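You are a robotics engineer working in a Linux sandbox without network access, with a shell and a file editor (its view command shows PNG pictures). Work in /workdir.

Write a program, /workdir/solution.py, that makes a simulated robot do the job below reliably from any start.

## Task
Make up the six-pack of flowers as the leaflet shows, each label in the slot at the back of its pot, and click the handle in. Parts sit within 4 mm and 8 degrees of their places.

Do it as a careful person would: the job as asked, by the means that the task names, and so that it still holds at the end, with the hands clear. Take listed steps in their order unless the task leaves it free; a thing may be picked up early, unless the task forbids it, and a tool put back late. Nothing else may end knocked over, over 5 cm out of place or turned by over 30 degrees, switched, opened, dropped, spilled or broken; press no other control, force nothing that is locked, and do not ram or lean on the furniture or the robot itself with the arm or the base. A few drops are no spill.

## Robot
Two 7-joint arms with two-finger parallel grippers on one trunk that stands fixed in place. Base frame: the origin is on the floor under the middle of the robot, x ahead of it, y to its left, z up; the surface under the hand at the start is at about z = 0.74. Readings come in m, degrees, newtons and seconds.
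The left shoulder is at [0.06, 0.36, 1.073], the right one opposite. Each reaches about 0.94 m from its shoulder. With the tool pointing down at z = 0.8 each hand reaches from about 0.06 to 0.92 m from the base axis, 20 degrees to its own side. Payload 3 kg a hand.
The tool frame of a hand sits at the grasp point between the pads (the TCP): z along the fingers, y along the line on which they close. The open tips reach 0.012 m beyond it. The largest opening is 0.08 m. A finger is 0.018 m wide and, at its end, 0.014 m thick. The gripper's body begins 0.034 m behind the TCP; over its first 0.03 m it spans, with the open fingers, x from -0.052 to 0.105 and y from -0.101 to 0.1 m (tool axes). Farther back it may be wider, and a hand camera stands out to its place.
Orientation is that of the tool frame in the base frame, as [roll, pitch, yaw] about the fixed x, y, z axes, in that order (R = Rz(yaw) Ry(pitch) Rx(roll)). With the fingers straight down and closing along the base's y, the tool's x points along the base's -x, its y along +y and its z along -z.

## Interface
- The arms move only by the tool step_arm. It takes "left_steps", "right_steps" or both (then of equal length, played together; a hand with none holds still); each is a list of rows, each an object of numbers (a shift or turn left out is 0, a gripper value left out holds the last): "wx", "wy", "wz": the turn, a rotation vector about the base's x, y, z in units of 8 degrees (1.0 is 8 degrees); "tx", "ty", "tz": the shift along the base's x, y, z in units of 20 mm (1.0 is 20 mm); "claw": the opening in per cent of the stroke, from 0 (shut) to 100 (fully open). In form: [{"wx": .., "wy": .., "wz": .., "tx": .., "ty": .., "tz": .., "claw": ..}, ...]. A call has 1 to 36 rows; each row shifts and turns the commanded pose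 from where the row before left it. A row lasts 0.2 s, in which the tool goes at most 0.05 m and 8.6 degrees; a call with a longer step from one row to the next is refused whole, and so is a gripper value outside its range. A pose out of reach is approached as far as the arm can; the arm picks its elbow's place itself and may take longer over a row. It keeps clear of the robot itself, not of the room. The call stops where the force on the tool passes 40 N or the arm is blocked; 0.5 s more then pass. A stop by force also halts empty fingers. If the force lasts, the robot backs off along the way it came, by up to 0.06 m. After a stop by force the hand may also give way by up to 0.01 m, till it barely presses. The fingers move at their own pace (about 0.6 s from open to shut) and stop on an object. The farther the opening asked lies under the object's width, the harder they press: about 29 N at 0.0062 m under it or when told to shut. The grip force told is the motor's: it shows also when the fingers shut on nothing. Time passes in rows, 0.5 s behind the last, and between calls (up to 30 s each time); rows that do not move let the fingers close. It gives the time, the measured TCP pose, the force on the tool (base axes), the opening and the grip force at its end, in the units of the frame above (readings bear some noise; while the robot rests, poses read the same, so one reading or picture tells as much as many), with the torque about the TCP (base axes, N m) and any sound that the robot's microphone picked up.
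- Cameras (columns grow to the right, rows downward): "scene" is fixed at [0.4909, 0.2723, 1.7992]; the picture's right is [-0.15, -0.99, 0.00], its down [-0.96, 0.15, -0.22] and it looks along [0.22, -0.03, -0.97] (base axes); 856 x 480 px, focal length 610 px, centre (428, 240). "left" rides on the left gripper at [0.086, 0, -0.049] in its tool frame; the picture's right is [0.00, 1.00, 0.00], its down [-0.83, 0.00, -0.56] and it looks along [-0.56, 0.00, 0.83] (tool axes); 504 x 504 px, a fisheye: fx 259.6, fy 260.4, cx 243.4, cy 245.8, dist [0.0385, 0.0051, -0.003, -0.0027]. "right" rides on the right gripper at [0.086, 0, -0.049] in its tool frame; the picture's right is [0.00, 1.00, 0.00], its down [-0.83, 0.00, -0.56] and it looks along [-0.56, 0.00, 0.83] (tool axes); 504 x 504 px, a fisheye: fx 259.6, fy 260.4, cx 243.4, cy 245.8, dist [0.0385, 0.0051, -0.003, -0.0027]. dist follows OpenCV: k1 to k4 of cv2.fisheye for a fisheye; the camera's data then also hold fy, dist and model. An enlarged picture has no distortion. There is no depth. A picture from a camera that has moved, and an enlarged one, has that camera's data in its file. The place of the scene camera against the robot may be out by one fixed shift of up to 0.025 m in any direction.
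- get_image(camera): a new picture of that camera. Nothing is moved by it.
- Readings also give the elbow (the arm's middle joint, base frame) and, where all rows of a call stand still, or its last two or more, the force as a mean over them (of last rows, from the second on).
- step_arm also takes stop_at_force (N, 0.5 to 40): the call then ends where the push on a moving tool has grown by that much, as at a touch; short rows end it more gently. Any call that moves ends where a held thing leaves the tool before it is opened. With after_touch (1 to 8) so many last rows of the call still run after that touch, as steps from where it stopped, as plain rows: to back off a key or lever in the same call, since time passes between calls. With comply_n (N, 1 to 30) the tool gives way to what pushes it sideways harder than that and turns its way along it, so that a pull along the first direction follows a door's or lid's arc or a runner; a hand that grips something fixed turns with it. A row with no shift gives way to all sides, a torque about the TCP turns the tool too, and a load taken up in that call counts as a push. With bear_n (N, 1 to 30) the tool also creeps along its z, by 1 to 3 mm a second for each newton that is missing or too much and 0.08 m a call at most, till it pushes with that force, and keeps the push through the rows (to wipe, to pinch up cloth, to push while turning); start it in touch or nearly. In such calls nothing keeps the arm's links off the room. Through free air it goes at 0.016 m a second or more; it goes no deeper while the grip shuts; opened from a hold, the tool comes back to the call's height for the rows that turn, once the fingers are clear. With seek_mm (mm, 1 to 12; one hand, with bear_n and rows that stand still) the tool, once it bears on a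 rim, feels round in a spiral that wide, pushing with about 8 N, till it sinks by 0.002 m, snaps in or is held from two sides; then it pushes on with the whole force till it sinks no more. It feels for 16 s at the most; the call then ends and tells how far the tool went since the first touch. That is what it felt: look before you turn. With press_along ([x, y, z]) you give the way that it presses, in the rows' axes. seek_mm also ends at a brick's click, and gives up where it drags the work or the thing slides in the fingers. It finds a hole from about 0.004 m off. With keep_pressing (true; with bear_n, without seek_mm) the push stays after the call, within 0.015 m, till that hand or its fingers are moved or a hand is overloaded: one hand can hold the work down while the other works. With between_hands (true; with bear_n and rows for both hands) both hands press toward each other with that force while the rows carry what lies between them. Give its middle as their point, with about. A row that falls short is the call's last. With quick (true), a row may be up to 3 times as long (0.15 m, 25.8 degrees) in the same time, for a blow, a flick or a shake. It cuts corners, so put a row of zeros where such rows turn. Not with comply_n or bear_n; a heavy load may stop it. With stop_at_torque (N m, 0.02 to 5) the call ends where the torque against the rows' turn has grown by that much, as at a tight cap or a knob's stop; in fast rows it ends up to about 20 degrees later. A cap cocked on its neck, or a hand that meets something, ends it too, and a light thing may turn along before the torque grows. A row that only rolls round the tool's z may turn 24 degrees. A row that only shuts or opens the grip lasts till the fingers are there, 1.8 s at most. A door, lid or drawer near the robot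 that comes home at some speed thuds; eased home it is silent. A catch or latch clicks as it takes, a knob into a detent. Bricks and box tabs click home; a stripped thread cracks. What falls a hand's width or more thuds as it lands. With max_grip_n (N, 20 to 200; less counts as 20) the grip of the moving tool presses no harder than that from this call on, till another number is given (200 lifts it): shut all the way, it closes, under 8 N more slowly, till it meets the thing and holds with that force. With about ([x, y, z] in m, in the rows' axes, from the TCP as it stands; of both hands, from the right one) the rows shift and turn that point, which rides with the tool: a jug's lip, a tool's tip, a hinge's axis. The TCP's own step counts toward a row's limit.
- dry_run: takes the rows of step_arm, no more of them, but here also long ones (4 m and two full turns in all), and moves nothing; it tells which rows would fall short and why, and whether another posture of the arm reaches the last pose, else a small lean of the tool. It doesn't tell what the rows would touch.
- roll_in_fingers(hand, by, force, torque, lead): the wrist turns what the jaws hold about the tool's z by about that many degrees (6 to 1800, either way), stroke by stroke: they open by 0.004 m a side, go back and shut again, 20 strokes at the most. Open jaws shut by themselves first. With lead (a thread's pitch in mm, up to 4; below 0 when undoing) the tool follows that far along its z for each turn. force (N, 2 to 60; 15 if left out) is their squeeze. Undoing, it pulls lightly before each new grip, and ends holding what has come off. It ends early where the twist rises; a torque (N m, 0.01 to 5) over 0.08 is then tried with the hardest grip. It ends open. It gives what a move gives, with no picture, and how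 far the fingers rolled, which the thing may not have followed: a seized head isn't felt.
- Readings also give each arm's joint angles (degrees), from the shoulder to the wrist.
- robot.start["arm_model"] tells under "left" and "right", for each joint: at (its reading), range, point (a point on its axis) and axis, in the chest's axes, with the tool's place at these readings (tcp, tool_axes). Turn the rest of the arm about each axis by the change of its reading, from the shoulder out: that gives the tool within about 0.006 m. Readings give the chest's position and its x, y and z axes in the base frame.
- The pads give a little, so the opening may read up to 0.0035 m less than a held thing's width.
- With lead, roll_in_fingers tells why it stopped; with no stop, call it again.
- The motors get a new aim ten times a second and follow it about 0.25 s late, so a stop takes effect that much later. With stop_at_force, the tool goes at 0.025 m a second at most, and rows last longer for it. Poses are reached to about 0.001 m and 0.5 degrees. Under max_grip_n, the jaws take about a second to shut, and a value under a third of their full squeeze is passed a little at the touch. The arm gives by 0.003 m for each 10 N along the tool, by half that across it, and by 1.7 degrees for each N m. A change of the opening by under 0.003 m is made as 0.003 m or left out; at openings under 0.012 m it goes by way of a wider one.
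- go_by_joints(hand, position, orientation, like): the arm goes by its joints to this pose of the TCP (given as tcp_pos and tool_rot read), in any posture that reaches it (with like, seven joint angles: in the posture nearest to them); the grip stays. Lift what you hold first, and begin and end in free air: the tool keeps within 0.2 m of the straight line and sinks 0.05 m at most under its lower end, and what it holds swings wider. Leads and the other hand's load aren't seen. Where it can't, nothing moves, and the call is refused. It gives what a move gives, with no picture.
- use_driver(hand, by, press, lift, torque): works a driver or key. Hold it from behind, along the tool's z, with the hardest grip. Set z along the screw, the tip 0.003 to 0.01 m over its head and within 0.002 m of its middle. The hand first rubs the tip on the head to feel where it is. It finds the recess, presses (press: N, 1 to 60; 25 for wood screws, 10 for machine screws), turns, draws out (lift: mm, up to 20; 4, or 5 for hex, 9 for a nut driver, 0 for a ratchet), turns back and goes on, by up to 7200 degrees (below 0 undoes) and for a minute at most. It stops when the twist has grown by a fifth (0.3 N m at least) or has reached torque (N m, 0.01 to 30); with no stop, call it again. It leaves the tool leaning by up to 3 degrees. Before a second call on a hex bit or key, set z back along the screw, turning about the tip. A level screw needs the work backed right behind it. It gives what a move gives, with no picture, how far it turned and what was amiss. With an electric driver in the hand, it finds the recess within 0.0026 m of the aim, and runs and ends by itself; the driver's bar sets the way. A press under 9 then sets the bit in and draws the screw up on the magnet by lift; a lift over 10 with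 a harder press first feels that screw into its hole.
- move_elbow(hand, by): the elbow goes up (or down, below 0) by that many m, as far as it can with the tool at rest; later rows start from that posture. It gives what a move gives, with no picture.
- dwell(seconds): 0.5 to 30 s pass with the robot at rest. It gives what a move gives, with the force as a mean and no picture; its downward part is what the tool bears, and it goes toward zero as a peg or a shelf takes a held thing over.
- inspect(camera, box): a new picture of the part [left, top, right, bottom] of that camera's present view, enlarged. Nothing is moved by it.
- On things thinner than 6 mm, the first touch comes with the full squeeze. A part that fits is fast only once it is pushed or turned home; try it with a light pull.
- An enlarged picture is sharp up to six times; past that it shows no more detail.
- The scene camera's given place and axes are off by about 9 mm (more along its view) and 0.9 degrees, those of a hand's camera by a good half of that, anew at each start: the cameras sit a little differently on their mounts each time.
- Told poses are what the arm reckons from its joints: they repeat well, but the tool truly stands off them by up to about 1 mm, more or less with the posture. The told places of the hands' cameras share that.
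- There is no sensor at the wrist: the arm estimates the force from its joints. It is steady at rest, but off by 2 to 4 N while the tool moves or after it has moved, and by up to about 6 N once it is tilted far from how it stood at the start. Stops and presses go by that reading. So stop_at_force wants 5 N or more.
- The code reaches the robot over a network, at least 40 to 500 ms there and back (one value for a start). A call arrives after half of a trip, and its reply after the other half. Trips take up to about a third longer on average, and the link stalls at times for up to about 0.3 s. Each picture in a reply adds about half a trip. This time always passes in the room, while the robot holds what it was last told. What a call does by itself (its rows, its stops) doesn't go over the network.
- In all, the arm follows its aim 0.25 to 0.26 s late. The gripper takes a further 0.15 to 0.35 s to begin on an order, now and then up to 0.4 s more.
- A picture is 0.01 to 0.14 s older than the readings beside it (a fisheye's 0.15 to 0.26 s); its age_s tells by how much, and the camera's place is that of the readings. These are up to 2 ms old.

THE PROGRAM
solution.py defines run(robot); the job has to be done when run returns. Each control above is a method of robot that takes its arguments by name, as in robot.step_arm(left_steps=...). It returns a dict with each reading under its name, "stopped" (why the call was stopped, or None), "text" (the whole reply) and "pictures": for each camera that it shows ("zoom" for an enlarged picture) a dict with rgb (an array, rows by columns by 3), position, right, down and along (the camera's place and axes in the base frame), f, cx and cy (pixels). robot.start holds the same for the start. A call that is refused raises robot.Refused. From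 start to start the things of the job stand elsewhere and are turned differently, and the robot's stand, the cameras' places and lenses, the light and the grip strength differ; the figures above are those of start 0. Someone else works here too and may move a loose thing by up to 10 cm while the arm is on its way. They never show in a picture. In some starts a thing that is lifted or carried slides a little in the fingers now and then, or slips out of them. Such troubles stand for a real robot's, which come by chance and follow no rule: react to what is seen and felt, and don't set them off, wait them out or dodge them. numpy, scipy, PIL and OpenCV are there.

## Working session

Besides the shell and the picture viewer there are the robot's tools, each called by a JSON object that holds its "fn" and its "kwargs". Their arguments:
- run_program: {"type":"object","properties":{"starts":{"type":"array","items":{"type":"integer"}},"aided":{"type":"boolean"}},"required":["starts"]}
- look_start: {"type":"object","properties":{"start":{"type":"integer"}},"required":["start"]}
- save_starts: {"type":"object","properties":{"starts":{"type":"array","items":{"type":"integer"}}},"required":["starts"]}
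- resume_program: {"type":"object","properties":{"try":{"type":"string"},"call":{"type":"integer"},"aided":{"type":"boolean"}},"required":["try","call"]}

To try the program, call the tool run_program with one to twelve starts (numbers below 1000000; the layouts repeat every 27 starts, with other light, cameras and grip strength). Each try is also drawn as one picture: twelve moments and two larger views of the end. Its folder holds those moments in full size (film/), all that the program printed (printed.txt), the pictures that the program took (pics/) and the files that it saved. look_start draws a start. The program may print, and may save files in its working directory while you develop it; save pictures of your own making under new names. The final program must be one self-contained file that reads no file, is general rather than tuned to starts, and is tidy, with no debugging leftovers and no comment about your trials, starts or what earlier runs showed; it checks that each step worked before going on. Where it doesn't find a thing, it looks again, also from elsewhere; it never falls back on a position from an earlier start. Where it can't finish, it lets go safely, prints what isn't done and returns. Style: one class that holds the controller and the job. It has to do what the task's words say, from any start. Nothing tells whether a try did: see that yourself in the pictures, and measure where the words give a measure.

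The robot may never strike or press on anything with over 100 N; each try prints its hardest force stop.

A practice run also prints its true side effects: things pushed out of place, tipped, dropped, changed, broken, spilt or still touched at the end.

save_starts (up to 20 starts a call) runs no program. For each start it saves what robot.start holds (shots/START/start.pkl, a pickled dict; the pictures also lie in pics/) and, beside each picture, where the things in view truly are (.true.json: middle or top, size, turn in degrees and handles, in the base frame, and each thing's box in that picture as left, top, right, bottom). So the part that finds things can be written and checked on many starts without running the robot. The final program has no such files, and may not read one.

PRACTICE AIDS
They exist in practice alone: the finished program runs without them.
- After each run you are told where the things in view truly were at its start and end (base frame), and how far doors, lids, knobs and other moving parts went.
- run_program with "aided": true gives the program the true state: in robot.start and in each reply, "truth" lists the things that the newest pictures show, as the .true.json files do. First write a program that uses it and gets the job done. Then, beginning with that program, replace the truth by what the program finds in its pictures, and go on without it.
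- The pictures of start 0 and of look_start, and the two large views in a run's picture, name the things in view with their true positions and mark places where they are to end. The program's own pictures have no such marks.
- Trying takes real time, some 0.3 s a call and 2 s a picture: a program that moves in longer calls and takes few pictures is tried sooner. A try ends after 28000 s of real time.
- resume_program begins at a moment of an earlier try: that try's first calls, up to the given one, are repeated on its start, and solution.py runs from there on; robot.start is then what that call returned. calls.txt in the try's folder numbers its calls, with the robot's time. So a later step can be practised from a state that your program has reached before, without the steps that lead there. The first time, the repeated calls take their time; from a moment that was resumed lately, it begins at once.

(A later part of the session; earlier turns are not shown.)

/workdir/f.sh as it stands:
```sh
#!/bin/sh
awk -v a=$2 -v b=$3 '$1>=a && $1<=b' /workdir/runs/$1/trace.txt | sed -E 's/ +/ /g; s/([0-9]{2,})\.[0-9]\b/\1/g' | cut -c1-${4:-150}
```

{"fn": "run_program", "kwargs": {"starts": [115,116,117,118,119,120,121,122], "aided": false}}

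```text
start 115: the program ran to its end; ended at 643 s after 297 calls; force stops 0; side effects: none; picture: runs/053_start115/film.png
truly, at the start (base frame, m): plant carrier middle [0.715, 0.201, 0.758], turned -107.0 degrees; pot deck middle [0.635, 0.51, 0.758], turned -100.0 degrees; red flower middle [0.833, -0.083, 0.768], turned -101.0 degrees; red label middle [0.592, -0.089, 0.78], turned -84.0 degrees; yellow flower middle [0.735, -0.193, 0.768], turned -107.0 degrees; yellow label middle [0.649, -0.138, 0.78], turned -84.0 degrees; purple flower middle [0.758, 0.015, 0.768], turned -91.0 degrees; purple label middle [0.636, -0.029, 0.78], turned -84.0 degrees; white flower middle [0.828, -0.203, 0.768], turned -66.0 degrees; white label middle [0.601, -0.143, 0.78], turned -84.0 degrees; orange flower middle [0.751, -0.063, 0.768], turned -83.0 degrees; orange label middle [0.589, -0.034, 0.78], turned -84.0 degrees; pink flower middle [0.844, 0.004, 0.768], turned -90.0 degrees; pink label middle [0.643, -0.083, 0.78], turned -84.0 degrees; carrier handle middle [0.809, 0.51, 0.819], turned -78.0 degrees; yellow flower leaves middle [0.733, -0.191, 0.822], turned to 0.0 degrees (shut 0.0, open 75.0)
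truly, at the end (base frame, m): plant carrier middle [0.716, 0.201, 0.758], turned -108.0 degrees; pot deck middle [0.716, 0.202, 0.771], turned -108.0 degrees; red flower middle [0.771, 0.259, 0.773], turned -108.0 degrees; red label middle [0.788, 0.253, 0.809], turned -108.0 degrees; yellow flower middle [0.75, 0.191, 0.773], turned -107.0 degrees; yellow label middle [0.767, 0.185, 0.809], turned -107.0 degrees; purple flower middle [0.728, 0.122, 0.773], turned -107.0 degrees; purple label middle [0.745, 0.117, 0.809], turned -107.0 degrees; white flower middle [0.703, 0.281, 0.773], turned -107.0 degrees; white label middle [0.718, 0.276, 0.809], turned -107.0 degrees; orange flower middle [0.681, 0.212, 0.773], turned -107.0 degrees; orange label middle [0.696, 0.208, 0.809], turned -107.0 degrees; pink flower middle [0.659, 0.145, 0.773], turned -108.0 degrees; pink label middle [0.675, 0.138, 0.809], turned -109.0 degrees; carrier handle middle [0.716, 0.201, 0.82], turned -108.0 degrees; deck rest middle [0.635, 0.51, 0.748], turned -100.0 degrees
truly, parts that move: yellow flower leaves turns from 0 (shut) to 75 (open) degrees: 0 at the start, 0 to 0 on the way, 0 at the end; purple flower leaves turns from 0 (shut) to 75 (open) degrees: -0 at the start, -0 to -0 on the way, -0 at the end; orange flower leaves turns from 0 (shut) to 75 (open) degrees: -0 at the start, -0 to -0 on the way, -0 at the end; red flower leaves turns from 0 (shut) to 75 (open) degrees: 0 at the start, 0 to 0 on the way, 0 at the end; pink flower leaves turns from 0 (shut) to 75 (open) degrees: -0 at the start, -0.1 to 2 on the way, -0 at the end; white flower leaves turns from 0 (shut) to 75 (open) degrees: -0 at the start, -0 to -0 on the way, -0 at the end

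start 116: the program ran to its end; ended at 662 s after 297 calls; force stops 0; side effects: none; picture: runs/053_start116/film.png
truly, at the start (base frame, m): plant carrier middle [0.746, 0.193, 0.758], turned -87.0 degrees; pot deck middle [0.671, 0.544, 0.758], turned -105.0 degrees; red flower middle [0.907, -0.08, 0.768], turned -81.0 degrees; red label middle [0.601, -0.063, 0.78], turned -85.0 degrees; yellow flower middle [0.708, -0.206, 0.768], turned -79.0 degrees; yellow label middle [0.657, -0.113, 0.78], turned -85.0 degrees; purple flower middle [0.721, 0.015, 0.768], turned -85.0 degrees; purple label middle [0.647, -0.003, 0.78], turned -85.0 degrees; white flower middle [0.792, -0.204, 0.768], turned -75.0 degrees; white label middle [0.609, -0.117, 0.78], turned -85.0 degrees; orange flower middle [0.758, -0.072, 0.768], turned -74.0 degrees; orange label middle [0.599, -0.008, 0.78], turned -85.0 degrees; pink flower middle [0.88, 0.012, 0.768], turned -103.0 degrees; pink label middle [0.652, -0.058, 0.78], turned -85.0 degrees; carrier handle middle [0.904, 0.406, 0.819], turned -89.0 degrees; yellow flower leaves middle [0.704, -0.205, 0.822], turned to 0.0 degrees (shut 0.0, open 75.0)
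truly, at the end (base frame, m): plant carrier middle [0.746, 0.193, 0.758], turned -87.0 degrees; pot deck middle [0.746, 0.193, 0.771], turned -87.0 degrees; red flower middle [0.779, 0.266, 0.773], turned -87.0 degrees; red label middle [0.794, 0.267, 0.809], turned -88.0 degrees; yellow flower middle [0.782, 0.194, 0.773], turned -87.0 degrees; yellow label middle [0.797, 0.195, 0.809], turned -87.0 degrees; purple flower middle [0.785, 0.123, 0.773], turned -87.0 degrees; purple label middle [0.801, 0.124, 0.809], turned -87.0 degrees; white flower middle [0.708, 0.263, 0.773], turned -87.0 degrees; white label middle [0.723, 0.264, 0.809], turned -87.0 degrees; orange flower middle [0.71, 0.191, 0.773], turned -87.0 degrees; orange label middle [0.725, 0.191, 0.809], turned -87.0 degrees; pink flower middle [0.713, 0.12, 0.773], turned -87.0 degrees; pink label middle [0.73, 0.12, 0.809], turned -88.0 degrees; carrier handle middle [0.746, 0.193, 0.82], turned -87.0 degrees; deck rest middle [0.671, 0.544, 0.748], turned -105.0 degrees
truly, parts that move: yellow flower leaves turns from 0 (shut) to 75 (open) degrees: 0 at the start, 0 to 0 on the way, 0 at the end; purple flower leaves turns from 0 (shut) to 75 (open) degrees: -0 at the start, -0 to -0 on the way, -0 at the end; orange flower leaves turns from 0 (shut) to 75 (open) degrees: -0 at the start, -0 to -0 on the way, -0 at the end; red flower leaves turns from 0 (shut) to 75 (open) degrees: 0 at the start, 0 to 0 on the way, 0 at the end; pink flower leaves turns from 0 (shut) to 75 (open) degrees: -0 at the start, -0 to 1.9 on the way, -0 at the end; white flower leaves turns from 0 (shut) to 75 (open) degrees: -0 at the start, -0 to -0 on the way, -0 at the end

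start 117: the program ran to its end; ended at 806 s after 325 calls; force stops 0; side effects: none; picture: runs/053_start117/film.png
truly, at the start (base frame, m): plant carrier middle [0.779, 0.223, 0.758], turned -96.0 degrees; pot deck middle [0.667, 0.496, 0.758], turned -100.0 degrees; red flower middle [0.847, -0.079, 0.768], turned -87.0 degrees; red label middle [0.605, -0.082, 0.78], turned -108.0 degrees; yellow flower middle [0.745, -0.173, 0.768], turned -106.0 degrees; yellow label middle [0.636, -0.151, 0.78], turned -108.0 degrees; purple flower middle [0.631, 0.113, 0.768], turned -58.0 degrees; purple label middle [0.671, -0.046, 0.78], turned -108.0 degrees; white flower middle [0.885, -0.162, 0.768], turned -78.0 degrees; white label middle [0.591, -0.135, 0.78], turned -108.0 degrees; orange flower middle [0.757, -0.08, 0.768], turned -83.0 degrees; orange label middle [0.625, -0.031, 0.78], turned -108.0 degrees; pink flower middle [0.824, -0.001, 0.768], turned -86.0 degrees; pink label middle [0.653, -0.098, 0.78], turned -108.0 degrees; carrier handle middle [0.83, 0.54, 0.819], turned -82.0 degrees; yellow flower leaves middle [0.742, -0.17, 0.822], turned to 0.0 degrees (shut 0.0, open 75.0)
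truly, at the end (base frame, m): plant carrier middle [0.779, 0.223, 0.758], turned -96.0 degrees; pot deck middle [0.779, 0.223, 0.771], turned -97.0 degrees; red flower middle [0.823, 0.29, 0.773], turned -96.0 degrees; red label middle [0.84, 0.289, 0.809], turned -96.0 degrees; yellow flower middle [0.814, 0.219, 0.773], turned -96.0 degrees; yellow label middle [0.831, 0.217, 0.809], turned -96.0 degrees; purple flower middle [0.807, 0.147, 0.773], turned -96.0 degrees; purple label middle [0.824, 0.145, 0.809], turned -96.0 degrees; white flower middle [0.751, 0.3, 0.773], turned -96.0 degrees; white label middle [0.768, 0.298, 0.809], turned -96.0 degrees; orange flower middle [0.742, 0.227, 0.773], turned -96.0 degrees; orange label middle [0.76, 0.225, 0.809], turned -96.0 degrees; pink flower middle [0.735, 0.156, 0.773], turned -96.0 degrees; pink label middle [0.752, 0.156, 0.809], turned -96.0 degrees; carrier handle middle [0.779, 0.223, 0.82], turned -96.0 degrees; deck rest middle [0.667, 0.496, 0.748], turned -100.0 degrees
truly, parts that move: yellow flower leaves turns from 0 (shut) to 75 (open) degrees: 0 at the start, 0 to 0 on the way, 0 at the end; purple flower leaves turns from 0 (shut) to 75 (open) degrees: -0 at the start, -0 to -0 on the way, -0 at the end; pink flower leaves turns from 0 (shut) to 75 (open) degrees: -0 at the start, -0 to 1.9 on the way, -0 at the end; orange flower leaves turns from 0 (shut) to 75 (open) degrees: -0 at the start, -0 to -0 on the way, -0 at the end; red flower leaves turns from 0 (shut) to 75 (open) degrees: 0 at the start, 0 to 0 on the way, 0 at the end; white flower leaves turns from 0 (shut) to 75 (open) degrees: -0 at the start, -0 to -0 on the way, -0 at the end

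start 118: the program ran to its end; ended at 736 s after 327 calls; force stops 0; side effects: none; picture: runs/053_start118/film.png
truly, at the start (base frame, m): plant carrier middle [0.74, 0.209, 0.758], turned -101.0 degrees; pot deck middle [0.645, 0.523, 0.758], turned -86.0 degrees; red flower middle [0.835, -0.083, 0.768], turned -74.0 degrees; red label middle [0.6, -0.074, 0.78], turned -86.0 degrees; yellow flower middle [0.721, -0.19, 0.768], turned -75.0 degrees; yellow label middle [0.654, -0.125, 0.78], turned -86.0 degrees; purple flower middle [0.748, 0.021, 0.768], turned -109.0 degrees; purple label middle [0.646, -0.016, 0.78], turned -86.0 degrees; white flower middle [0.906, -0.179, 0.768], turned -74.0 degrees; white label middle [0.607, -0.129, 0.78], turned -86.0 degrees; orange flower middle [0.728, -0.083, 0.768], turned -107.0 degrees; orange label middle [0.598, -0.019, 0.78], turned -86.0 degrees; pink flower middle [0.857, -0.003, 0.768], turned -97.0 degrees; pink label middle [0.65, -0.07, 0.78], turned -86.0 degrees; carrier handle middle [0.826, 0.514, 0.819], turned -77.0 degrees; yellow flower leaves middle [0.718, -0.189, 0.822], turned to 0.0 degrees (shut 0.0, open 75.0)
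truly, at the end (base frame, m): plant carrier middle [0.74, 0.208, 0.758], turned -101.0 degrees; pot deck middle [0.739, 0.207, 0.771], turned -101.0 degrees; red flower middle [0.788, 0.271, 0.773], turned -101.0 degrees; red label middle [0.803, 0.268, 0.809], turned -101.0 degrees; yellow flower middle [0.775, 0.2, 0.773], turned -101.0 degrees; yellow label middle [0.791, 0.196, 0.809], turned -101.0 degrees; purple flower middle [0.761, 0.129, 0.773], turned -101.0 degrees; purple label middle [0.777, 0.126, 0.809], turned -101.0 degrees; white flower middle [0.717, 0.285, 0.773], turned -101.0 degrees; white label middle [0.732, 0.283, 0.809], turned -101.0 degrees; orange flower middle [0.704, 0.215, 0.773], turned -101.0 degrees; orange label middle [0.719, 0.212, 0.809], turned -101.0 degrees; pink flower middle [0.69, 0.144, 0.773], turned -101.0 degrees; pink label middle [0.708, 0.14, 0.809], turned -101.0 degrees; carrier handle middle [0.74, 0.208, 0.82], turned -101.0 degrees; deck rest middle [0.645, 0.523, 0.748], turned -86.0 degrees
truly, parts that move: yellow flower leaves turns from 0 (shut) to 75 (open) degrees: 0 at the start, 0 to 0 on the way, 0 at the end; purple flower leaves turns from 0 (shut) to 75 (open) degrees: -0 at the start, -0 to -0 on the way, -0 at the end; red flower leaves turns from 0 (shut) to 75 (open) degrees: 0 at the start, 0 to 0 on the way, 0 at the end; orange flower leaves turns from 0 (shut) to 75 (open) degrees: -0 at the start, -0 to -0 on the way, -0 at the end; pink flower leaves turns from 0 (shut) to 75 (open) degrees: -0 at the start, -0.4 to -0 on the way, -0 at the end; white flower leaves turns from 0 (shut) to 75 (open) degrees: -0 at the start, -0 to -0 on the way, -0 at the end

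start 119: the program ran to its end; ended at 892 s after 379 calls; force stops 0; side effects: none; picture: runs/053_start119/film.png
truly, at the start (base frame, m): plant carrier middle [0.795, 0.219, 0.758], turned -79.0 degrees; pot deck middle [0.632, 0.532, 0.758], turned -79.0 degrees; red flower middle [0.802, -0.072, 0.768], turned -60.0 degrees; red label middle [0.588, 0.03, 0.78], turned -90.0 degrees; yellow flower middle [0.678, -0.199, 0.768], turned -109.0 degrees; yellow label middle [0.638, -0.025, 0.78], turned -90.0 degrees; purple flower middle [0.717, -0.038, 0.768], turned -103.0 degrees; purple label middle [0.638, 0.085, 0.78], turned -90.0 degrees; white flower middle [0.9, -0.196, 0.768], turned -61.0 degrees; white label middle [0.59, -0.025, 0.78], turned -90.0 degrees; orange flower middle [0.714, -0.119, 0.768], turned -88.0 degrees; orange label middle [0.59, 0.085, 0.78], turned -90.0 degrees; pink flower middle [0.84, 0.017, 0.768], turned -72.0 degrees; pink label middle [0.638, 0.03, 0.78], turned -90.0 degrees; carrier handle middle [0.845, 0.532, 0.819], turned -81.0 degrees; yellow flower leaves middle [0.675, -0.196, 0.822], turned to 0.0 degrees (shut 0.0, open 75.0)
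truly, at the end (base frame, m): plant carrier middle [0.795, 0.219, 0.758], turned -79.0 degrees; pot deck middle [0.795, 0.219, 0.771], turned -79.0 degrees; red flower middle [0.817, 0.297, 0.773], turned -79.0 degrees; red label middle [0.834, 0.301, 0.809], turned -79.0 degrees; yellow flower middle [0.831, 0.226, 0.773], turned -79.0 degrees; yellow label middle [0.846, 0.229, 0.809], turned -79.0 degrees; purple flower middle [0.844, 0.155, 0.773], turned -80.0 degrees; purple label middle [0.861, 0.158, 0.809], turned -79.0 degrees; white flower middle [0.746, 0.283, 0.773], turned -79.0 degrees; white label middle [0.762, 0.286, 0.809], turned -79.0 degrees; orange flower middle [0.76, 0.212, 0.773], turned -79.0 degrees; orange label middle [0.777, 0.215, 0.809], turned -79.0 degrees; pink flower middle [0.772, 0.142, 0.773], turned -79.0 degrees; pink label middle [0.789, 0.146, 0.809], turned -82.0 degrees; carrier handle middle [0.795, 0.219, 0.82], turned -79.0 degrees; deck rest middle [0.632, 0.532, 0.748], turned -79.0 degrees
truly, parts that move: yellow flower leaves turns from 0 (shut) to 75 (open) degrees: 0 at the start, 0 to 0 on the way, 0 at the end; pink flower leaves turns from 0 (shut) to 75 (open) degrees: -0 at the start, -0.3 to 0.2 on the way, -0 at the end; purple flower leaves turns from 0 (shut) to 75 (open) degrees: -0 at the start, -0 to -0 on the way, -0 at the end; orange flower leaves turns from 0 (shut) to 75 (open) degrees: -0 at the start, -0 to -0 on the way, -0 at the end; red flower leaves turns from 0 (shut) to 75 (open) degrees: 0 at the start, 0 to 0 on the way, 0 at the end; white flower leaves turns from 0 (shut) to 75 (open) degrees: -0 at the start, -0.5 to 3.2 on the way, -0 at the end

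start 120: the program ran to its end; ended at 582 s after 281 calls; force stops 0; side effects: none; picture: runs/053_start120/film.png
truly, at the start (base frame, m): plant carrier middle [0.729, 0.211, 0.758], turned -93.0 degrees; pot deck middle [0.637, 0.529, 0.758], turned -100.0 degrees; red flower middle [0.838, -0.087, 0.768], turned -107.0 degrees; red label middle [0.588, -0.037, 0.78], turned -103.0 degrees; yellow flower middle [0.732, -0.165, 0.768], turned -93.0 degrees; yellow label middle [0.625, -0.102, 0.78], turned -103.0 degrees; purple flower middle [0.763, 0.011, 0.768], turned -91.0 degrees; purple label middle [0.65, 0.005, 0.78], turned -103.0 degrees; white flower middle [0.928, -0.121, 0.768], turned -101.0 degrees; white label middle [0.579, -0.091, 0.78], turned -103.0 degrees; orange flower middle [0.759, -0.069, 0.768], turned -103.0 degrees; orange label middle [0.603, 0.016, 0.78], turned -103.0 degrees; pink flower middle [0.843, -0.002, 0.768], turned -99.0 degrees; pink label middle [0.638, -0.048, 0.78], turned -103.0 degrees; carrier handle middle [0.842, 0.507, 0.819], turned -88.0 degrees; yellow flower leaves middle [0.729, -0.163, 0.822], turned to 0.0 degrees (shut 0.0, open 75.0)
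truly, at the end (base frame, m): plant carrier middle [0.729, 0.211, 0.758], turned -93.0 degrees; pot deck middle [0.729, 0.211, 0.771], turned -93.0 degrees; red flower middle [0.768, 0.281, 0.773], turned -93.0 degrees; red label middle [0.784, 0.28, 0.809], turned -93.0 degrees; yellow flower middle [0.765, 0.208, 0.773], turned -92.0 degrees; yellow label middle [0.781, 0.208, 0.809], turned -93.0 degrees; purple flower middle [0.762, 0.137, 0.773], turned -93.0 degrees; purple label middle [0.778, 0.135, 0.809], turned -93.0 degrees; white flower middle [0.697, 0.284, 0.773], turned -93.0 degrees; white label middle [0.712, 0.284, 0.809], turned -93.0 degrees; orange flower middle [0.693, 0.212, 0.773], turned -93.0 degrees; orange label middle [0.71, 0.212, 0.809], turned -93.0 degrees; pink flower middle [0.689, 0.141, 0.773], turned -92.0 degrees; pink label middle [0.706, 0.141, 0.809], turned -94.0 degrees; carrier handle middle [0.729, 0.211, 0.82], turned -93.0 degrees; deck rest middle [0.637, 0.529, 0.748], turned -100.0 degrees
truly, parts that move: yellow flower leaves turns from 0 (shut) to 75 (open) degrees: 0 at the start, 0 to 0 on the way, 0 at the end; purple flower leaves turns from 0 (shut) to 75 (open) degrees: -0 at the start, -0 to -0 on the way, -0 at the end; orange flower leaves turns from 0 (shut) to 75 (open) degrees: -0 at the start, -0 to -0 on the way, -0 at the end; pink flower leaves turns from 0 (shut) to 75 (open) degrees: -0 at the start, -0 to -0 on the way, -0 at the end; red flower leaves turns from 0 (shut) to 75 (open) degrees: 0 at the start, 0 to 0 on the way, 0 at the end; white flower leaves turns from 0 (shut) to 75 (open) degrees: -0 at the start, -0 to -0 on the way, -0 at the end

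start 121: the program ran to its end; ended at 715 s after 277 calls; force stops 0; side effects: none; picture: runs/053_start121/film.png
truly, at the start (base frame, m): plant carrier middle [0.736, 0.205, 0.758], turned -82.0 degrees; pot deck middle [0.639, 0.502, 0.758], turned -98.0 degrees; red flower middle [0.819, -0.078, 0.768], turned -88.0 degrees; red label middle [0.607, -0.047, 0.78], turned -78.0 degrees; yellow flower middle [0.758, -0.158, 0.768], turned -89.0 degrees; yellow label middle [0.668, -0.09, 0.78], turned -78.0 degrees; purple flower middle [0.743, 0.008, 0.768], turned -81.0 degrees; purple label middle [0.645, 0.018, 0.78], turned -78.0 degrees; white flower middle [0.867, -0.153, 0.768], turned -77.0 degrees; white label middle [0.621, -0.1, 0.78], turned -78.0 degrees; orange flower middle [0.745, -0.071, 0.768], turned -84.0 degrees; orange label middle [0.598, 0.007, 0.78], turned -78.0 degrees; pink flower middle [0.841, -0.002, 0.768], turned -103.0 degrees; pink label middle [0.656, -0.036, 0.78], turned -78.0 degrees; carrier handle middle [0.797, 0.497, 0.819], turned -95.0 degrees; yellow flower leaves middle [0.755, -0.157, 0.822], turned to 0.0 degrees (shut 0.0, open 75.0)
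truly, at the end (base frame, m): plant carrier middle [0.736, 0.205, 0.758], turned -82.0 degrees; pot deck middle [0.736, 0.205, 0.771], turned -82.0 degrees; red flower middle [0.762, 0.281, 0.773], turned -82.0 degrees; red label middle [0.777, 0.282, 0.809], turned -82.0 degrees; yellow flower middle [0.773, 0.209, 0.773], turned -82.0 degrees; yellow label middle [0.789, 0.211, 0.809], turned -82.0 degrees; purple flower middle [0.782, 0.137, 0.773], turned -82.0 degrees; purple label middle [0.8, 0.139, 0.809], turned -82.0 degrees; white flower middle [0.691, 0.271, 0.773], turned -83.0 degrees; white label middle [0.706, 0.272, 0.809], turned -83.0 degrees; orange flower middle [0.701, 0.2, 0.773], turned -82.0 degrees; orange label middle [0.717, 0.201, 0.809], turned -82.0 degrees; pink flower middle [0.709, 0.129, 0.773], turned -82.0 degrees; pink label middle [0.727, 0.131, 0.809], turned -82.0 degrees; carrier handle middle [0.736, 0.205, 0.82], turned -82.0 degrees; deck rest middle [0.639, 0.502, 0.748], turned -98.0 degrees
truly, parts that move: yellow flower leaves turns from 0 (shut) to 75 (open) degrees: 0 at the start, 0 to 0 on the way, 0 at the end; purple flower leaves turns from 0 (shut) to 75 (open) degrees: -0 at the start, -0 to -0 on the way, -0 at the end; orange flower leaves turns from 0 (shut) to 75 (open) degrees: -0 at the start, -0 to -0 on the way, -0 at the end; red flower leaves turns from 0 (shut) to 75 (open) degrees: 0 at the start, 0 to 0 on the way, 0 at the end; pink flower leaves turns from 0 (shut) to 75 (open) degrees: -0 at the start, -0.1 to 0.1 on the way, -0 at the end; white flower leaves turns from 0 (shut) to 75 (open) degrees: -0 at the start, -0 to -0 on the way, -0 at the end

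start 122: the program ran to its end; ended at 686 s after 314 calls; force stops 0; side effects: none; picture: runs/053_start122/film.png
truly, at the start (base frame, m): plant carrier middle [0.774, 0.243, 0.758], turned -89.0 degrees; pot deck middle [0.704, 0.532, 0.758], turned -102.0 degrees; red flower middle [0.896, -0.08, 0.768], turned -73.0 degrees; red label middle [0.596, -0.027, 0.78], turned -106.0 degrees; yellow flower middle [0.76, -0.19, 0.768], turned -85.0 degrees; yellow label middle [0.63, -0.094, 0.78], turned -106.0 degrees; purple flower middle [0.76, 0.038, 0.768], turned -79.0 degrees; purple label middle [0.66, 0.012, 0.78], turned -106.0 degrees; white flower middle [0.845, -0.191, 0.768], turned -67.0 degrees; white label middle [0.584, -0.081, 0.78], turned -106.0 degrees; orange flower middle [0.733, -0.076, 0.768], turned -104.0 degrees; orange label middle [0.614, 0.025, 0.78], turned -106.0 degrees; pink flower middle [0.842, -0.001, 0.768], turned -104.0 degrees; pink label middle [0.645, -0.041, 0.78], turned -106.0 degrees; carrier handle middle [0.873, 0.528, 0.819], turned -85.0 degrees; yellow flower leaves middle [0.756, -0.188, 0.822], turned to 0.0 degrees (shut 0.0, open 75.0)
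truly, at the end (base frame, m): plant carrier middle [0.774, 0.243, 0.758], turned -89.0 degrees; pot deck middle [0.773, 0.243, 0.771], turned -89.0 degrees; red flower middle [0.808, 0.316, 0.773], turned -89.0 degrees; red label middle [0.824, 0.316, 0.809], turned -89.0 degrees; yellow flower middle [0.81, 0.244, 0.773], turned -90.0 degrees; yellow label middle [0.825, 0.245, 0.809], turned -90.0 degrees; purple flower middle [0.811, 0.171, 0.773], turned -89.0 degrees; purple label middle [0.826, 0.172, 0.809], turned -90.0 degrees; white flower middle [0.737, 0.314, 0.773], turned -90.0 degrees; white label middle [0.753, 0.314, 0.809], turned -90.0 degrees; orange flower middle [0.737, 0.242, 0.773], turned -90.0 degrees; orange label middle [0.753, 0.242, 0.809], turned -90.0 degrees; pink flower middle [0.738, 0.171, 0.773], turned -89.0 degrees; pink label middle [0.756, 0.172, 0.809], turned -89.0 degrees; carrier handle middle [0.774, 0.243, 0.82], turned -89.0 degrees; deck rest middle [0.704, 0.532, 0.748], turned -102.0 degrees
truly, parts that move: yellow flower leaves turns from 0 (shut) to 75 (open) degrees: 0 at the start, 0 to 0 on the way, 0 at the end; purple flower leaves turns from 0 (shut) to 75 (open) degrees: -0 at the start, -0 to -0 on the way, -0 at the end; orange flower leaves turns from 0 (shut) to 75 (open) degrees: -0 at the start, -0 to -0 on the way, -0 at the end; pink flower leaves turns from 0 (shut) to 75 (open) degrees: -0 at the start, -0 to 2.9 on the way, -0 at the end; white flower leaves turns from 0 (shut) to 75 (open) degrees: -0 at the start, -0 to -0 on the way, -0 at the end; red flower leaves turns from 0 (shut) to 75 (open) degrees: 0 at the start, 0 to 0 on the way, 0 at the end
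```

```bash
cd /workdir && python3 sm.py 053
```

```text
== 053_start115 297   642.7
146 TEXT stopped in row 4 (left hand): the held thing left the tool; the commanded pose is now the measured one
146 SLIP [761.5 -114.6 884.6|179.8 -30.0 -15.8] 0.0416
147 > search (white)
158 TEXT stopped in row 5 (left hand): the held thing left the tool; the commanded pose is now the measured one
158 SLIP [747.0 -115.9 916.2|-179.8 -30.2 -4.5] 0.0273
159 > search (white)
== 053_start116 297   661.9
 53 match v20 purple None 0.03
 53 < take_pot False
 53 > search (purple yellow red pink orange white)
== 053_start117 325   806.3
== 053_start118 327   736.3
 34 TEXT stopped in row 5 (left hand): the held thing left the tool; the commanded pose is now the measured one
 34 SLIP [645.3 522.5 859.5|179.9 -17.8 94.0] 0
138 match v47 carrier None 0.47
138 > search (carrier)
== 053_start119 379   891.8
 32 match v11 deck None 0.35
158 match v54 white None 0.01
158 < take_pot False
158 > search (white)
167 move right SHORT [805.1 -33.4 970.3|176.0 1.0 107.8] err [-125.3 -53.7 46.7] F [-0.5 -0.7 0.2] w 0.0698 
168 move right SHORT [806.2 -33.3 969.2|176.0 1.0 107.8] err [-124.2 -53.6 45.6] F [ 0. -0.3 -1.2] w 0.0698 
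178 match v60 white None 0.22
178 match v60 white None 0.26
191 TEXT heard: thud
191 TEXT stopped in row 8 (left hand): the held thing left the tool; the commanded pose is now the measured one
191 SLIP [670.4 246.2 919.8|-179.9 -29.1 -2.9] 0.0467
192 > search (white)
196 match v65 white None 0.19
196 < take_pot False
196 > search (white)
264 match v87 purple slot None 0.50
266 < set_label False
276 move left SHORT [842.5 166.2 896.4|-179.8 0.1 100.2] err [-23.6 6.3 14.4] F [-1.7 0.8 1.6] w 0 
277 move left SHORT [842.4 166.2 895.9|-179.8 0.1 100.1] err [-23.7 6.3 13.9] F [-1.9 0.6 1.5] w 0 
278 move left SHORT [842.6 166.3 892.4|-179.8 0.1 100.1] err [-23.5 6.4 35.4] F [-2.1 0.7 3.5] w 0 
== 053_start120 281   581.5
== 053_start121 277   714.3
== 053_start122 314   685.8
260 match v83 pink label None 0.38
```

View /workdir/runs/053_start119/film.png

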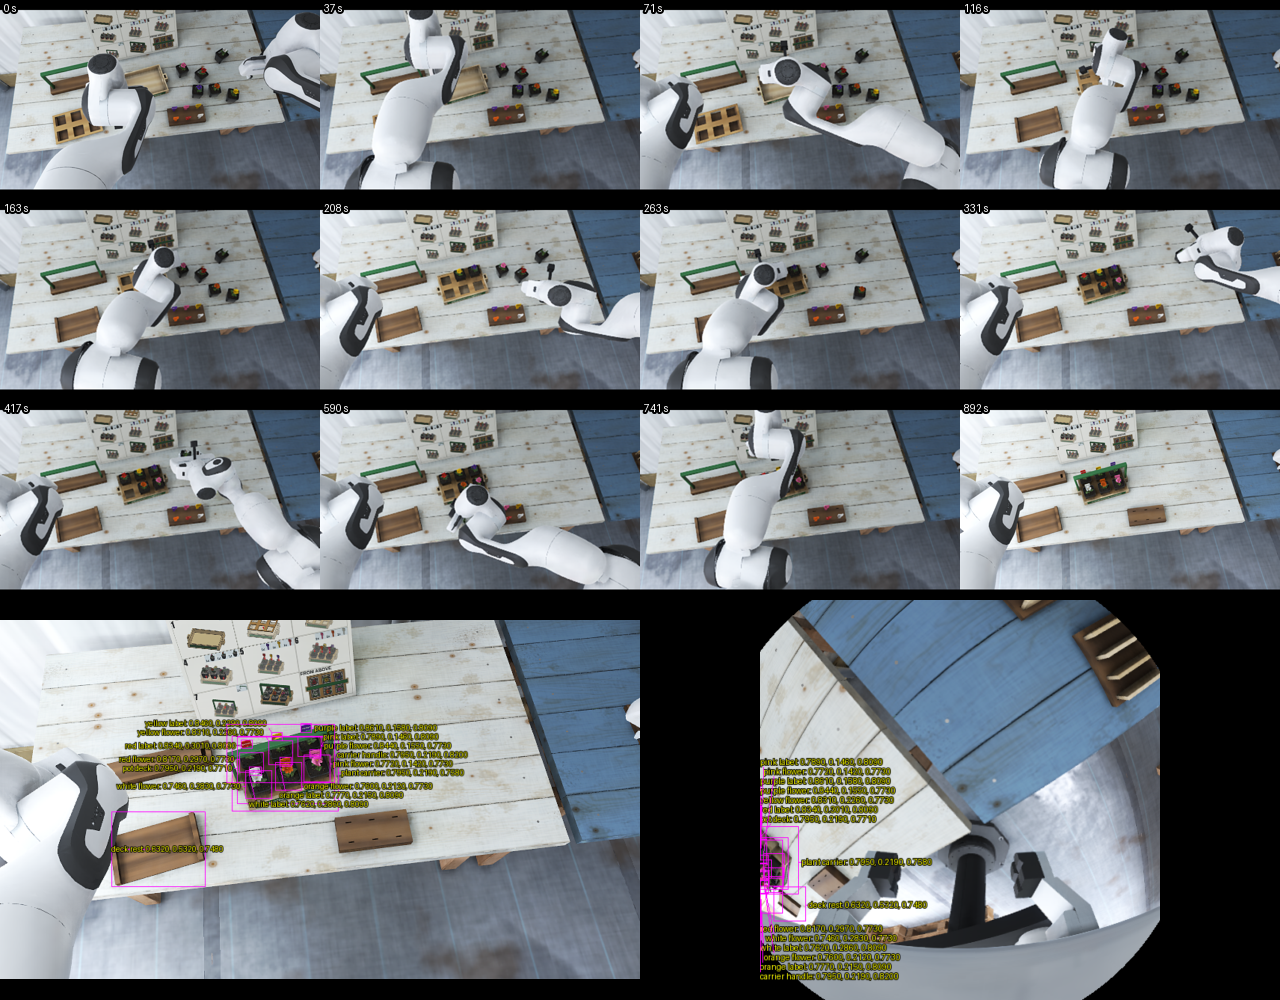

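```bash
cd /workdir && ./f.sh 053_start119 158 182 170; echo; ./f.sh 053_start119 258 284 170
```

```text
158 match v54 white None 0.01
158 < take_pot False
158 > search (white)
161 < search v55
161 plan_loosening -> ((white right [636 220 740|0.0 0.0 -6.2]))
161 plan_pots -> ((white right [636 220 740|0.0 0.0 -6.2]))
161 > take_pot white right [636 220 740|0.0 0.0 -6.2]
163 match v56 white [915 -14 740|0.0 -0.0 -13] 0.75
163 match v56 white slot None 0.32
163 match v56 white slot None 0.16
163 match v56 white slot None 0.23
163 match v56 white slot None 0.10
165 move_elbow right [38, 61, -30, 62, -72, 7.6, -74]
167 move right SHORT [805 -33 970|176 1.0 107] err [-125 -53 46] F [-0.5 -0.7 0.2] w 0.0698 
168 move right SHORT [806 -33 969|176 1.0 107] err [-124 -53 45] F [ 0. -0.3 -1.2] w 0.0698 
169 match v57 white slot None 0.19
169 match v57 white slot None 0.13
169 match v57 white slot None 0.26
169 match v57 white slot None 0.17
171 match v58 white slot [931 -17 791|0.0 -0.0 -13] 1.00
174 match v59 white [915 -13 740|0.0 -0.0 -13] 0.73
176 claw right 0 -> 0.0525
176 < take_pot True
176 > put_pot white right [636 220 740|0.0 0.0 -6.2]
178 match v60 white None 0.22
178 match v60 white None 0.26
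180 move right STOP [610 222 790|179 -65 -5.9] err [0.7 0.9 6.3] F [ 0.6 -0.3 0. ] w 0.0523 22 (right hand): touch; the commanded pose now 
181 claw right 0.0583 -> 0.0582

259 claw left 0 -> 0.0006
261 > line_up 0.003
262 match v86 purple label [859 160 808|-0.0 0.0 11] 0.95
262 match v86 purple slot [858 159 796|0.0 -0.0 10] 1.00
264 match v87 purple label [859 158 799|0.0 0.0 11] 0.98
264 match v87 purple slot None 0.50
266 match v88 carrier [794 220 740|-0.0 -0.0 10] 1.00
266 < set_label False
266 > set_label purple
267 > line_up 0.003
268 match v89 purple label [857 158 808|0.0 0.0 10] 1.00
268 match v89 purple slot [859 159 796|-0.0 0.0 10] 1.00
270 match v90 purple label [859 159 799|0.0 -0.0 10] 1.00
270 match v90 purple slot [859 158 796|-0.0 0.0 10] 0.94
270 < line_up [859 158 796|0.0 0.0 10]
272 claw left 0.008 -> 0.0072
273 > settle_label purple
275 match v91 purple label [859 159 779|0.0 1.7 10] 0.61
276 move left SHORT [842 166 896|-179 0.1 100] err [-23 6.3 14] F [-1.7 0.8 1.6] w 0 
277 move left SHORT [842 166 895|-179 0.1 100] err [-23 6.3 13] F [-1.9 0.6 1.5] w 0 
278 move left SHORT [842 166 892|-179 0.1 100] err [-23 6.4 35] F [-2.1 0.7 3.5] w 0 
280 match v92 purple label [859 158 773|0.1 1.2 10] 0.72
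280 < settle_label True
280 < set_label True
280 > set_label yellow
282 match v93 block [613 30 740|-0.0 0.0 0.7] 0.80
```

```bash
cd /workdir && sed -n 95,310p src/c_parts.py
```

```text
    fingers = [[(-9.5, 9.5), (side * half, side * (half + thick)), z]
               for side in (1, -1) for thick, z in ((14.5, (-6.5, 12)), (20, (-15, -6.5)), (26, (-34, -15)))]
    palm = [[(-thick, thick), (-102, 102), z] for thick, z in ((19.5, (-45, -34)), (24, (-70, -45)), (30, (-100, -70)))]
    return boxes(*palm, [(-52, 0), (-16, 16), (-85, -49)], [(20, 105), (-22, 22), (-85, -47)],
                 [(-45, 45), (-45, 45), (-220, -95)], *fingers)


CAMERA_BOX = 4


def skin(body):
    """Points over the tops and halfway down the sides of a body's boxes."""
    points = []
    for low, high in body:
        xs, ys = (np.linspace(a, b, int((b - a) / 0.013) + 2) for a, b in zip(low[:2], high[:2]))
        points += [(x, y, z) for x in xs for y in ys for z in (high[2], (low[2] + high[2]) / 2)
                   if z == high[2] or x in xs[[0, -1]] or y in ys[[0, -1]]]
    return np.array(points)


SKINS = {kind: skin(body) for kind, body in BODIES.items()}
SKINS["handle"] = skin(boxes(*[[(-9, 9), (-121, 121), (z - 30, z)] for z in range(149, 0, -30)]))  # filled in
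SKINS["pot"] = np.vstack([skin(BODIES["pot"][:1]), rounded_square(19.2, 0)]
                         + [ring((BLOOM[0], 0, z * MM), radius * MM)
                            for radius, z in ((14, 72), (14, 86), (8, 93), (8, 102))])


def kind_of(name):
    return "pot" if name in HOLES else name.split()[-1]


def fallen(pot):
    return pot[2, 2] < 0.99 or pot[2, 3] > TABLE + 0.012


def span(grip):
    """How wide a pot is between the pads of a grip."""
    return 2 * (POT_LIP @ grip[:3, 1]).max()


def headroom(pose, body):
    """How far a body's lowest corner is above the table."""
    return (body * pose[2, :3]).min(1).sum(1).min() + pose[2, 3] - TABLE


def clearances(pose, body, points):
    """How far each point is from a body, up to 2 cm."""
    local, room = carry(inv(pose), points), np.full(len(points), 0.02)
    close = np.flatnonzero(((local > body.min((0, 1)) - 0.02) & (local < body.max((0, 1)) + 0.02)).all(1))
    beyond = np.maximum(np.maximum(body[:, :1] - local[close], local[close] - body[:, 1:]), 0)
    room[close] = np.minimum(np.sqrt((beyond ** 2).sum(-1).min(0)), 0.02)
    return room


def cheapest(ways):
    """The one of some ways, each beginning with its cost, that costs least."""
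    return min(ways, key=lambda way: way[0], default=(np.inf, None))


def tightness(room):
    """The cost of passing a thing with so little room, counted in moves."""
    return np.where(room > 0.0003, 5 * np.exp(-room / 0.0025), np.inf)


def near_edge(spot):
    """The cost of setting a pot down near the table's front edge, counted in moves."""
    return 8 * max(0.69 - spot[0, 3], 0)


def lean_and_spin(hand, pose):
    """A tool's orientation as a lean (rotation vector) after a spin, counted about the middle of the wrist's range."""
    axis = np.cross(-UP, pose[:3, 2])
    lean = axis / max(norm(axis), 1e-9) * np.arccos(np.clip(-pose[2, 2], -1, 1))
    spin = heading(Rotation.from_rotvec(-lean).as_matrix() @ pose[:3, :3] @ DOWN)
    return lean, wrap(spin + 70 * SIDE[hand]) - 70 * SIDE[hand]


def bearing(hand, point):
    """The heading from a hand's shoulder to a point."""
    return np.degrees(np.arctan2(*(point - SHOULDER[hand])[1::-1]))


def wrist_of(hand, pose):
    """Where the wrist is from the shoulder, for a pose of the tool."""
    axis = pose[:3, 2]
    arm = pose[:3, 3] - 0.2074 * axis - SHOULDER[hand]
    across = arm - arm @ axis * axis
    return arm - 0.088 * across / norm(across)


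def forearm_pitch(wrist):
    """The angle from the vertical of the line from the elbow down to the wrist."""
    return np.arccos(-wrist[2] / norm(wrist)) - np.arccos(min(1.273 * norm(wrist) + 0.0606 / norm(wrist), 1))


def wrist_balls(hand, pose):
    """The middles of two balls that hold the wrist and the forearm's fork, which bulges toward the other arm."""
    axis, wrist = pose[:3, 2], wrist_of(hand, pose)
    flange, pitch = pose[:3, 3] - 0.2074 * axis, forearm_pitch(wrist) - 0.21
    outward = (flange - SHOULDER[hand] - wrist) / 0.088
    forearm = np.r_[np.sin(pitch) * wrist[:2] / norm(wrist[:2]), -np.cos(pitch)]
    across = forearm - forearm @ axis * axis + (max(-forearm @ outward, 0) + 0.2) * outward
    across /= norm(across)
    return flange - 0.088 * across + np.outer((0, 0.075 * SIDE[hand]), np.cross(axis, across))


def brushing(distance):
    """The cost of a thing so far from the middle of a wrist ball, counted in moves."""
    return np.minimum(4 * np.exp((0.058 - distance) / 0.008), 12)


def stretch(hand, pose):
    """The share of its length that the arm needs for a pose of its tool; over 1 where it can't take the pose."""
    wrist = wrist_of(hand, pose)
    share = norm(wrist) / 0.7185
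    if not 0.35 < share < 1:
        return 2.0
    twist = lean_and_spin(hand, pose)[1] - np.degrees(np.arctan2(wrist[1], wrist[0])) + 57 * SIDE[hand]
    bend = np.arctan2(pose[:2, 2] @ wrist[:2] / norm(wrist[:2]), -pose[2, 2]) - forearm_pitch(wrist)
    return share if abs(twist) < 156 and np.degrees(bend) < 16 else 2.0


def cramped(hand, pose):
    """Whether a pose needs the upper arm nearly upright, where the shoulder may swing right round."""
    wrist = wrist_of(hand, pose)
    return np.hypot(norm(wrist[:2]) - 0.15, wrist[2] - 0.29) < 0.393


def strain(hand, pose, opening, points):
    """The cost of a hand's pose among some things, counted in moves."""
    body = hand_body(opening)
    if pose[2, 2] > -0.4 or stretch(hand, pose) > 0.995 or headroom(pose, body[:CAMERA_BOX + 2]) < 0.003:
        return np.inf
    room = clearances(pose, body, points).min()
    return tightness(room - 0.001) + brushing(cdist(wrist_balls(hand, pose), points).min())


def pot_grips():
    """Tool poses in a pot's axes, with their costs; the first quarter come from the front.

    The hand leans away from the plant, so that the palm passes it, and has its camera on top.
    """
    grips = []
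    for side in QUARTERS:
        for lean, cost in ((20, 0.4), (25, 0.1), (30, 0), (35, 0.02), (40, 0.06), (45, 0.12), (50, 0.25), (55, 0.5)):
            palm_edge = 19.5 * np.cos(np.radians(lean)) - 34 * np.sin(np.radians(lean))
            least = max(palm_edge + 11 + 4 * np.cos(np.radians(side)), 7)
            for further, height in ((0, 55), (0, 59), (6, 55), (6, 59), (19, 55)):
                ahead = min(least + further, 26 if further > 6 else 23)
                pose = flat(0, 0, 0, side) @ frame((-ahead * MM, 0, height * MM), hand_axes(180, lean))
                grips.append((pose, cost + 0.15 * (height > 55) + 0.2 * (side != 0) + 0.04 * (ahead - least)))
    return grips


def rough_grips():
    """Tool poses all round a pot that may lie any way, with their costs; they come in sets, one for each of ROLLS.

    Pads that meet the pot askew roll it about square to themselves, so that it is then held as by the first set.
    """
    grips, palm = [], hand_body(0.08)[:CAMERA_BOX + 1]
    leans = (30, 45, 55, 65, 80, 95, 110, 130, 155)
    for roll, spin, lean, ahead, height in product(ROLLS, (0, 180), leans, (4, 12, 20, 26), (53, 36, 20, 4)):
        pose = flat(0, 0, 0, roll) @ frame((-ahead * MM, 0, height * MM), hand_axes(spin, lean))
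        skew = abs(wrap(roll, 90))
        cost = skew / 12 + 0.03 * (ahead + 53 - height) + 2 ** ((ahead - 17 - height / 6) / 3)
        holds = cost < 6 and skew * ahead < 400
        cost += 3 * tightness(clearances(pose, palm, SKINS["pot"]).min() - 0.004) if holds else np.inf
        grips.append((pose, cost))
    return grips


ROLLS = range(0, 360, 15)
POT_GRIPS, ROUGH_GRIPS = pot_grips(), rough_grips()
FRONT_GRIPS, SQUARE_GRIPS = POT_GRIPS[:len(POT_GRIPS) // 4], ROUGH_GRIPS[:len(ROUGH_GRIPS) // len(ROLLS)]
# The leans let the hand's camera see past the deck's end, and past the handle's bar to both legs' ends.
DECK_GRIP = frame((0, 0.003, 0.006), hand_axes(-90, 18, 90))
HANDLE_GRIP = frame((0, 0, 0.1435), hand_axes(-90, 25))
LABEL_GRIPS = [frame((0, 0, (73 + 0.07 * lean) * MM), hand_axes(-90, lean, -90)) for lean in range(0, 40, 5)]


# For parts that have slipped out of the hand: a part lying flat, from the spot under its middle, with its head along x.
FLAT = {"deck": np.eye(4), "label": frame((-0.035, 0, 0.0008), turn("y", 90)),
        "handle": frame((-0.075, 0, 0.009), turn("y", 90))}
HALF_TURN = flat(0, 0, 0, 180)
LIFTS = {"deck": (0.004, 0.018, 0.034), "label": (0, 0.022, 0.04, 0.061), "handle": (0.005, 0.03, 0.06, 0.09)}


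def pinch_grips(kind):
    """Tool poses that pinch a flat-lying part from above, each with the part's width there.

    The first two leave room for the other hand at the part's head.
    """
    leans, height, places = (0, 20, 40, 55, -20, -35), 0.009 if kind == "label" else 0.017, []
    if kind == "label":
        places += [(x, 0, spin, 0, 24 if x > 9 else 11) for spin, x in product((0, 180), (-15, -4, 22))]
    if kind == "handle":
        places += [(x, y, spin, lean, 8) for lean, spin, x, y in product(leans, (0, 180), (-10, 45, -55), (117, -117))]
        places += [(68.5, y, spin, lean, 11) for lean, spin, y in product(leans, (90, -90), (0, 80, -80))]
    return [(inv(FLAT[kind]) @ flat(x * MM, y * MM, height, spin) @ frame(rotation=hand_axes(0, -lean)), width * MM)
            for x, y, spin, lean, width in places]


def fingertips_on(point, toward, lean):
    """The pose of a shut hand that leans toward a heading and touches a point from above."""
    return flat(*point, toward) @ frame(rotation=hand_axes(180, lean)) @ flat(0.009 * np.sign(lean), 0, -0.012)


PINCHES = {kind: pinch_grips(kind) for kind in FLAT}
# The fingertips on a flat label, from the spot under it, with their costs.
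PRESSES = [(fingertips_on((x * MM, 0, 0.0016), spin, lean), abs(x / 20) + abs(lean / 40) + abs(spin % 180 / 90 - 1))
           for x, spin, lean in product((0, 20, -20), range(0, 360, 30), (0, 20, 40, -20))]


def underside(name, pose):
    """The spot under the middle of a part that lies about flat."""
    return pose @ inv(FLAT[kind_of(name)])
```

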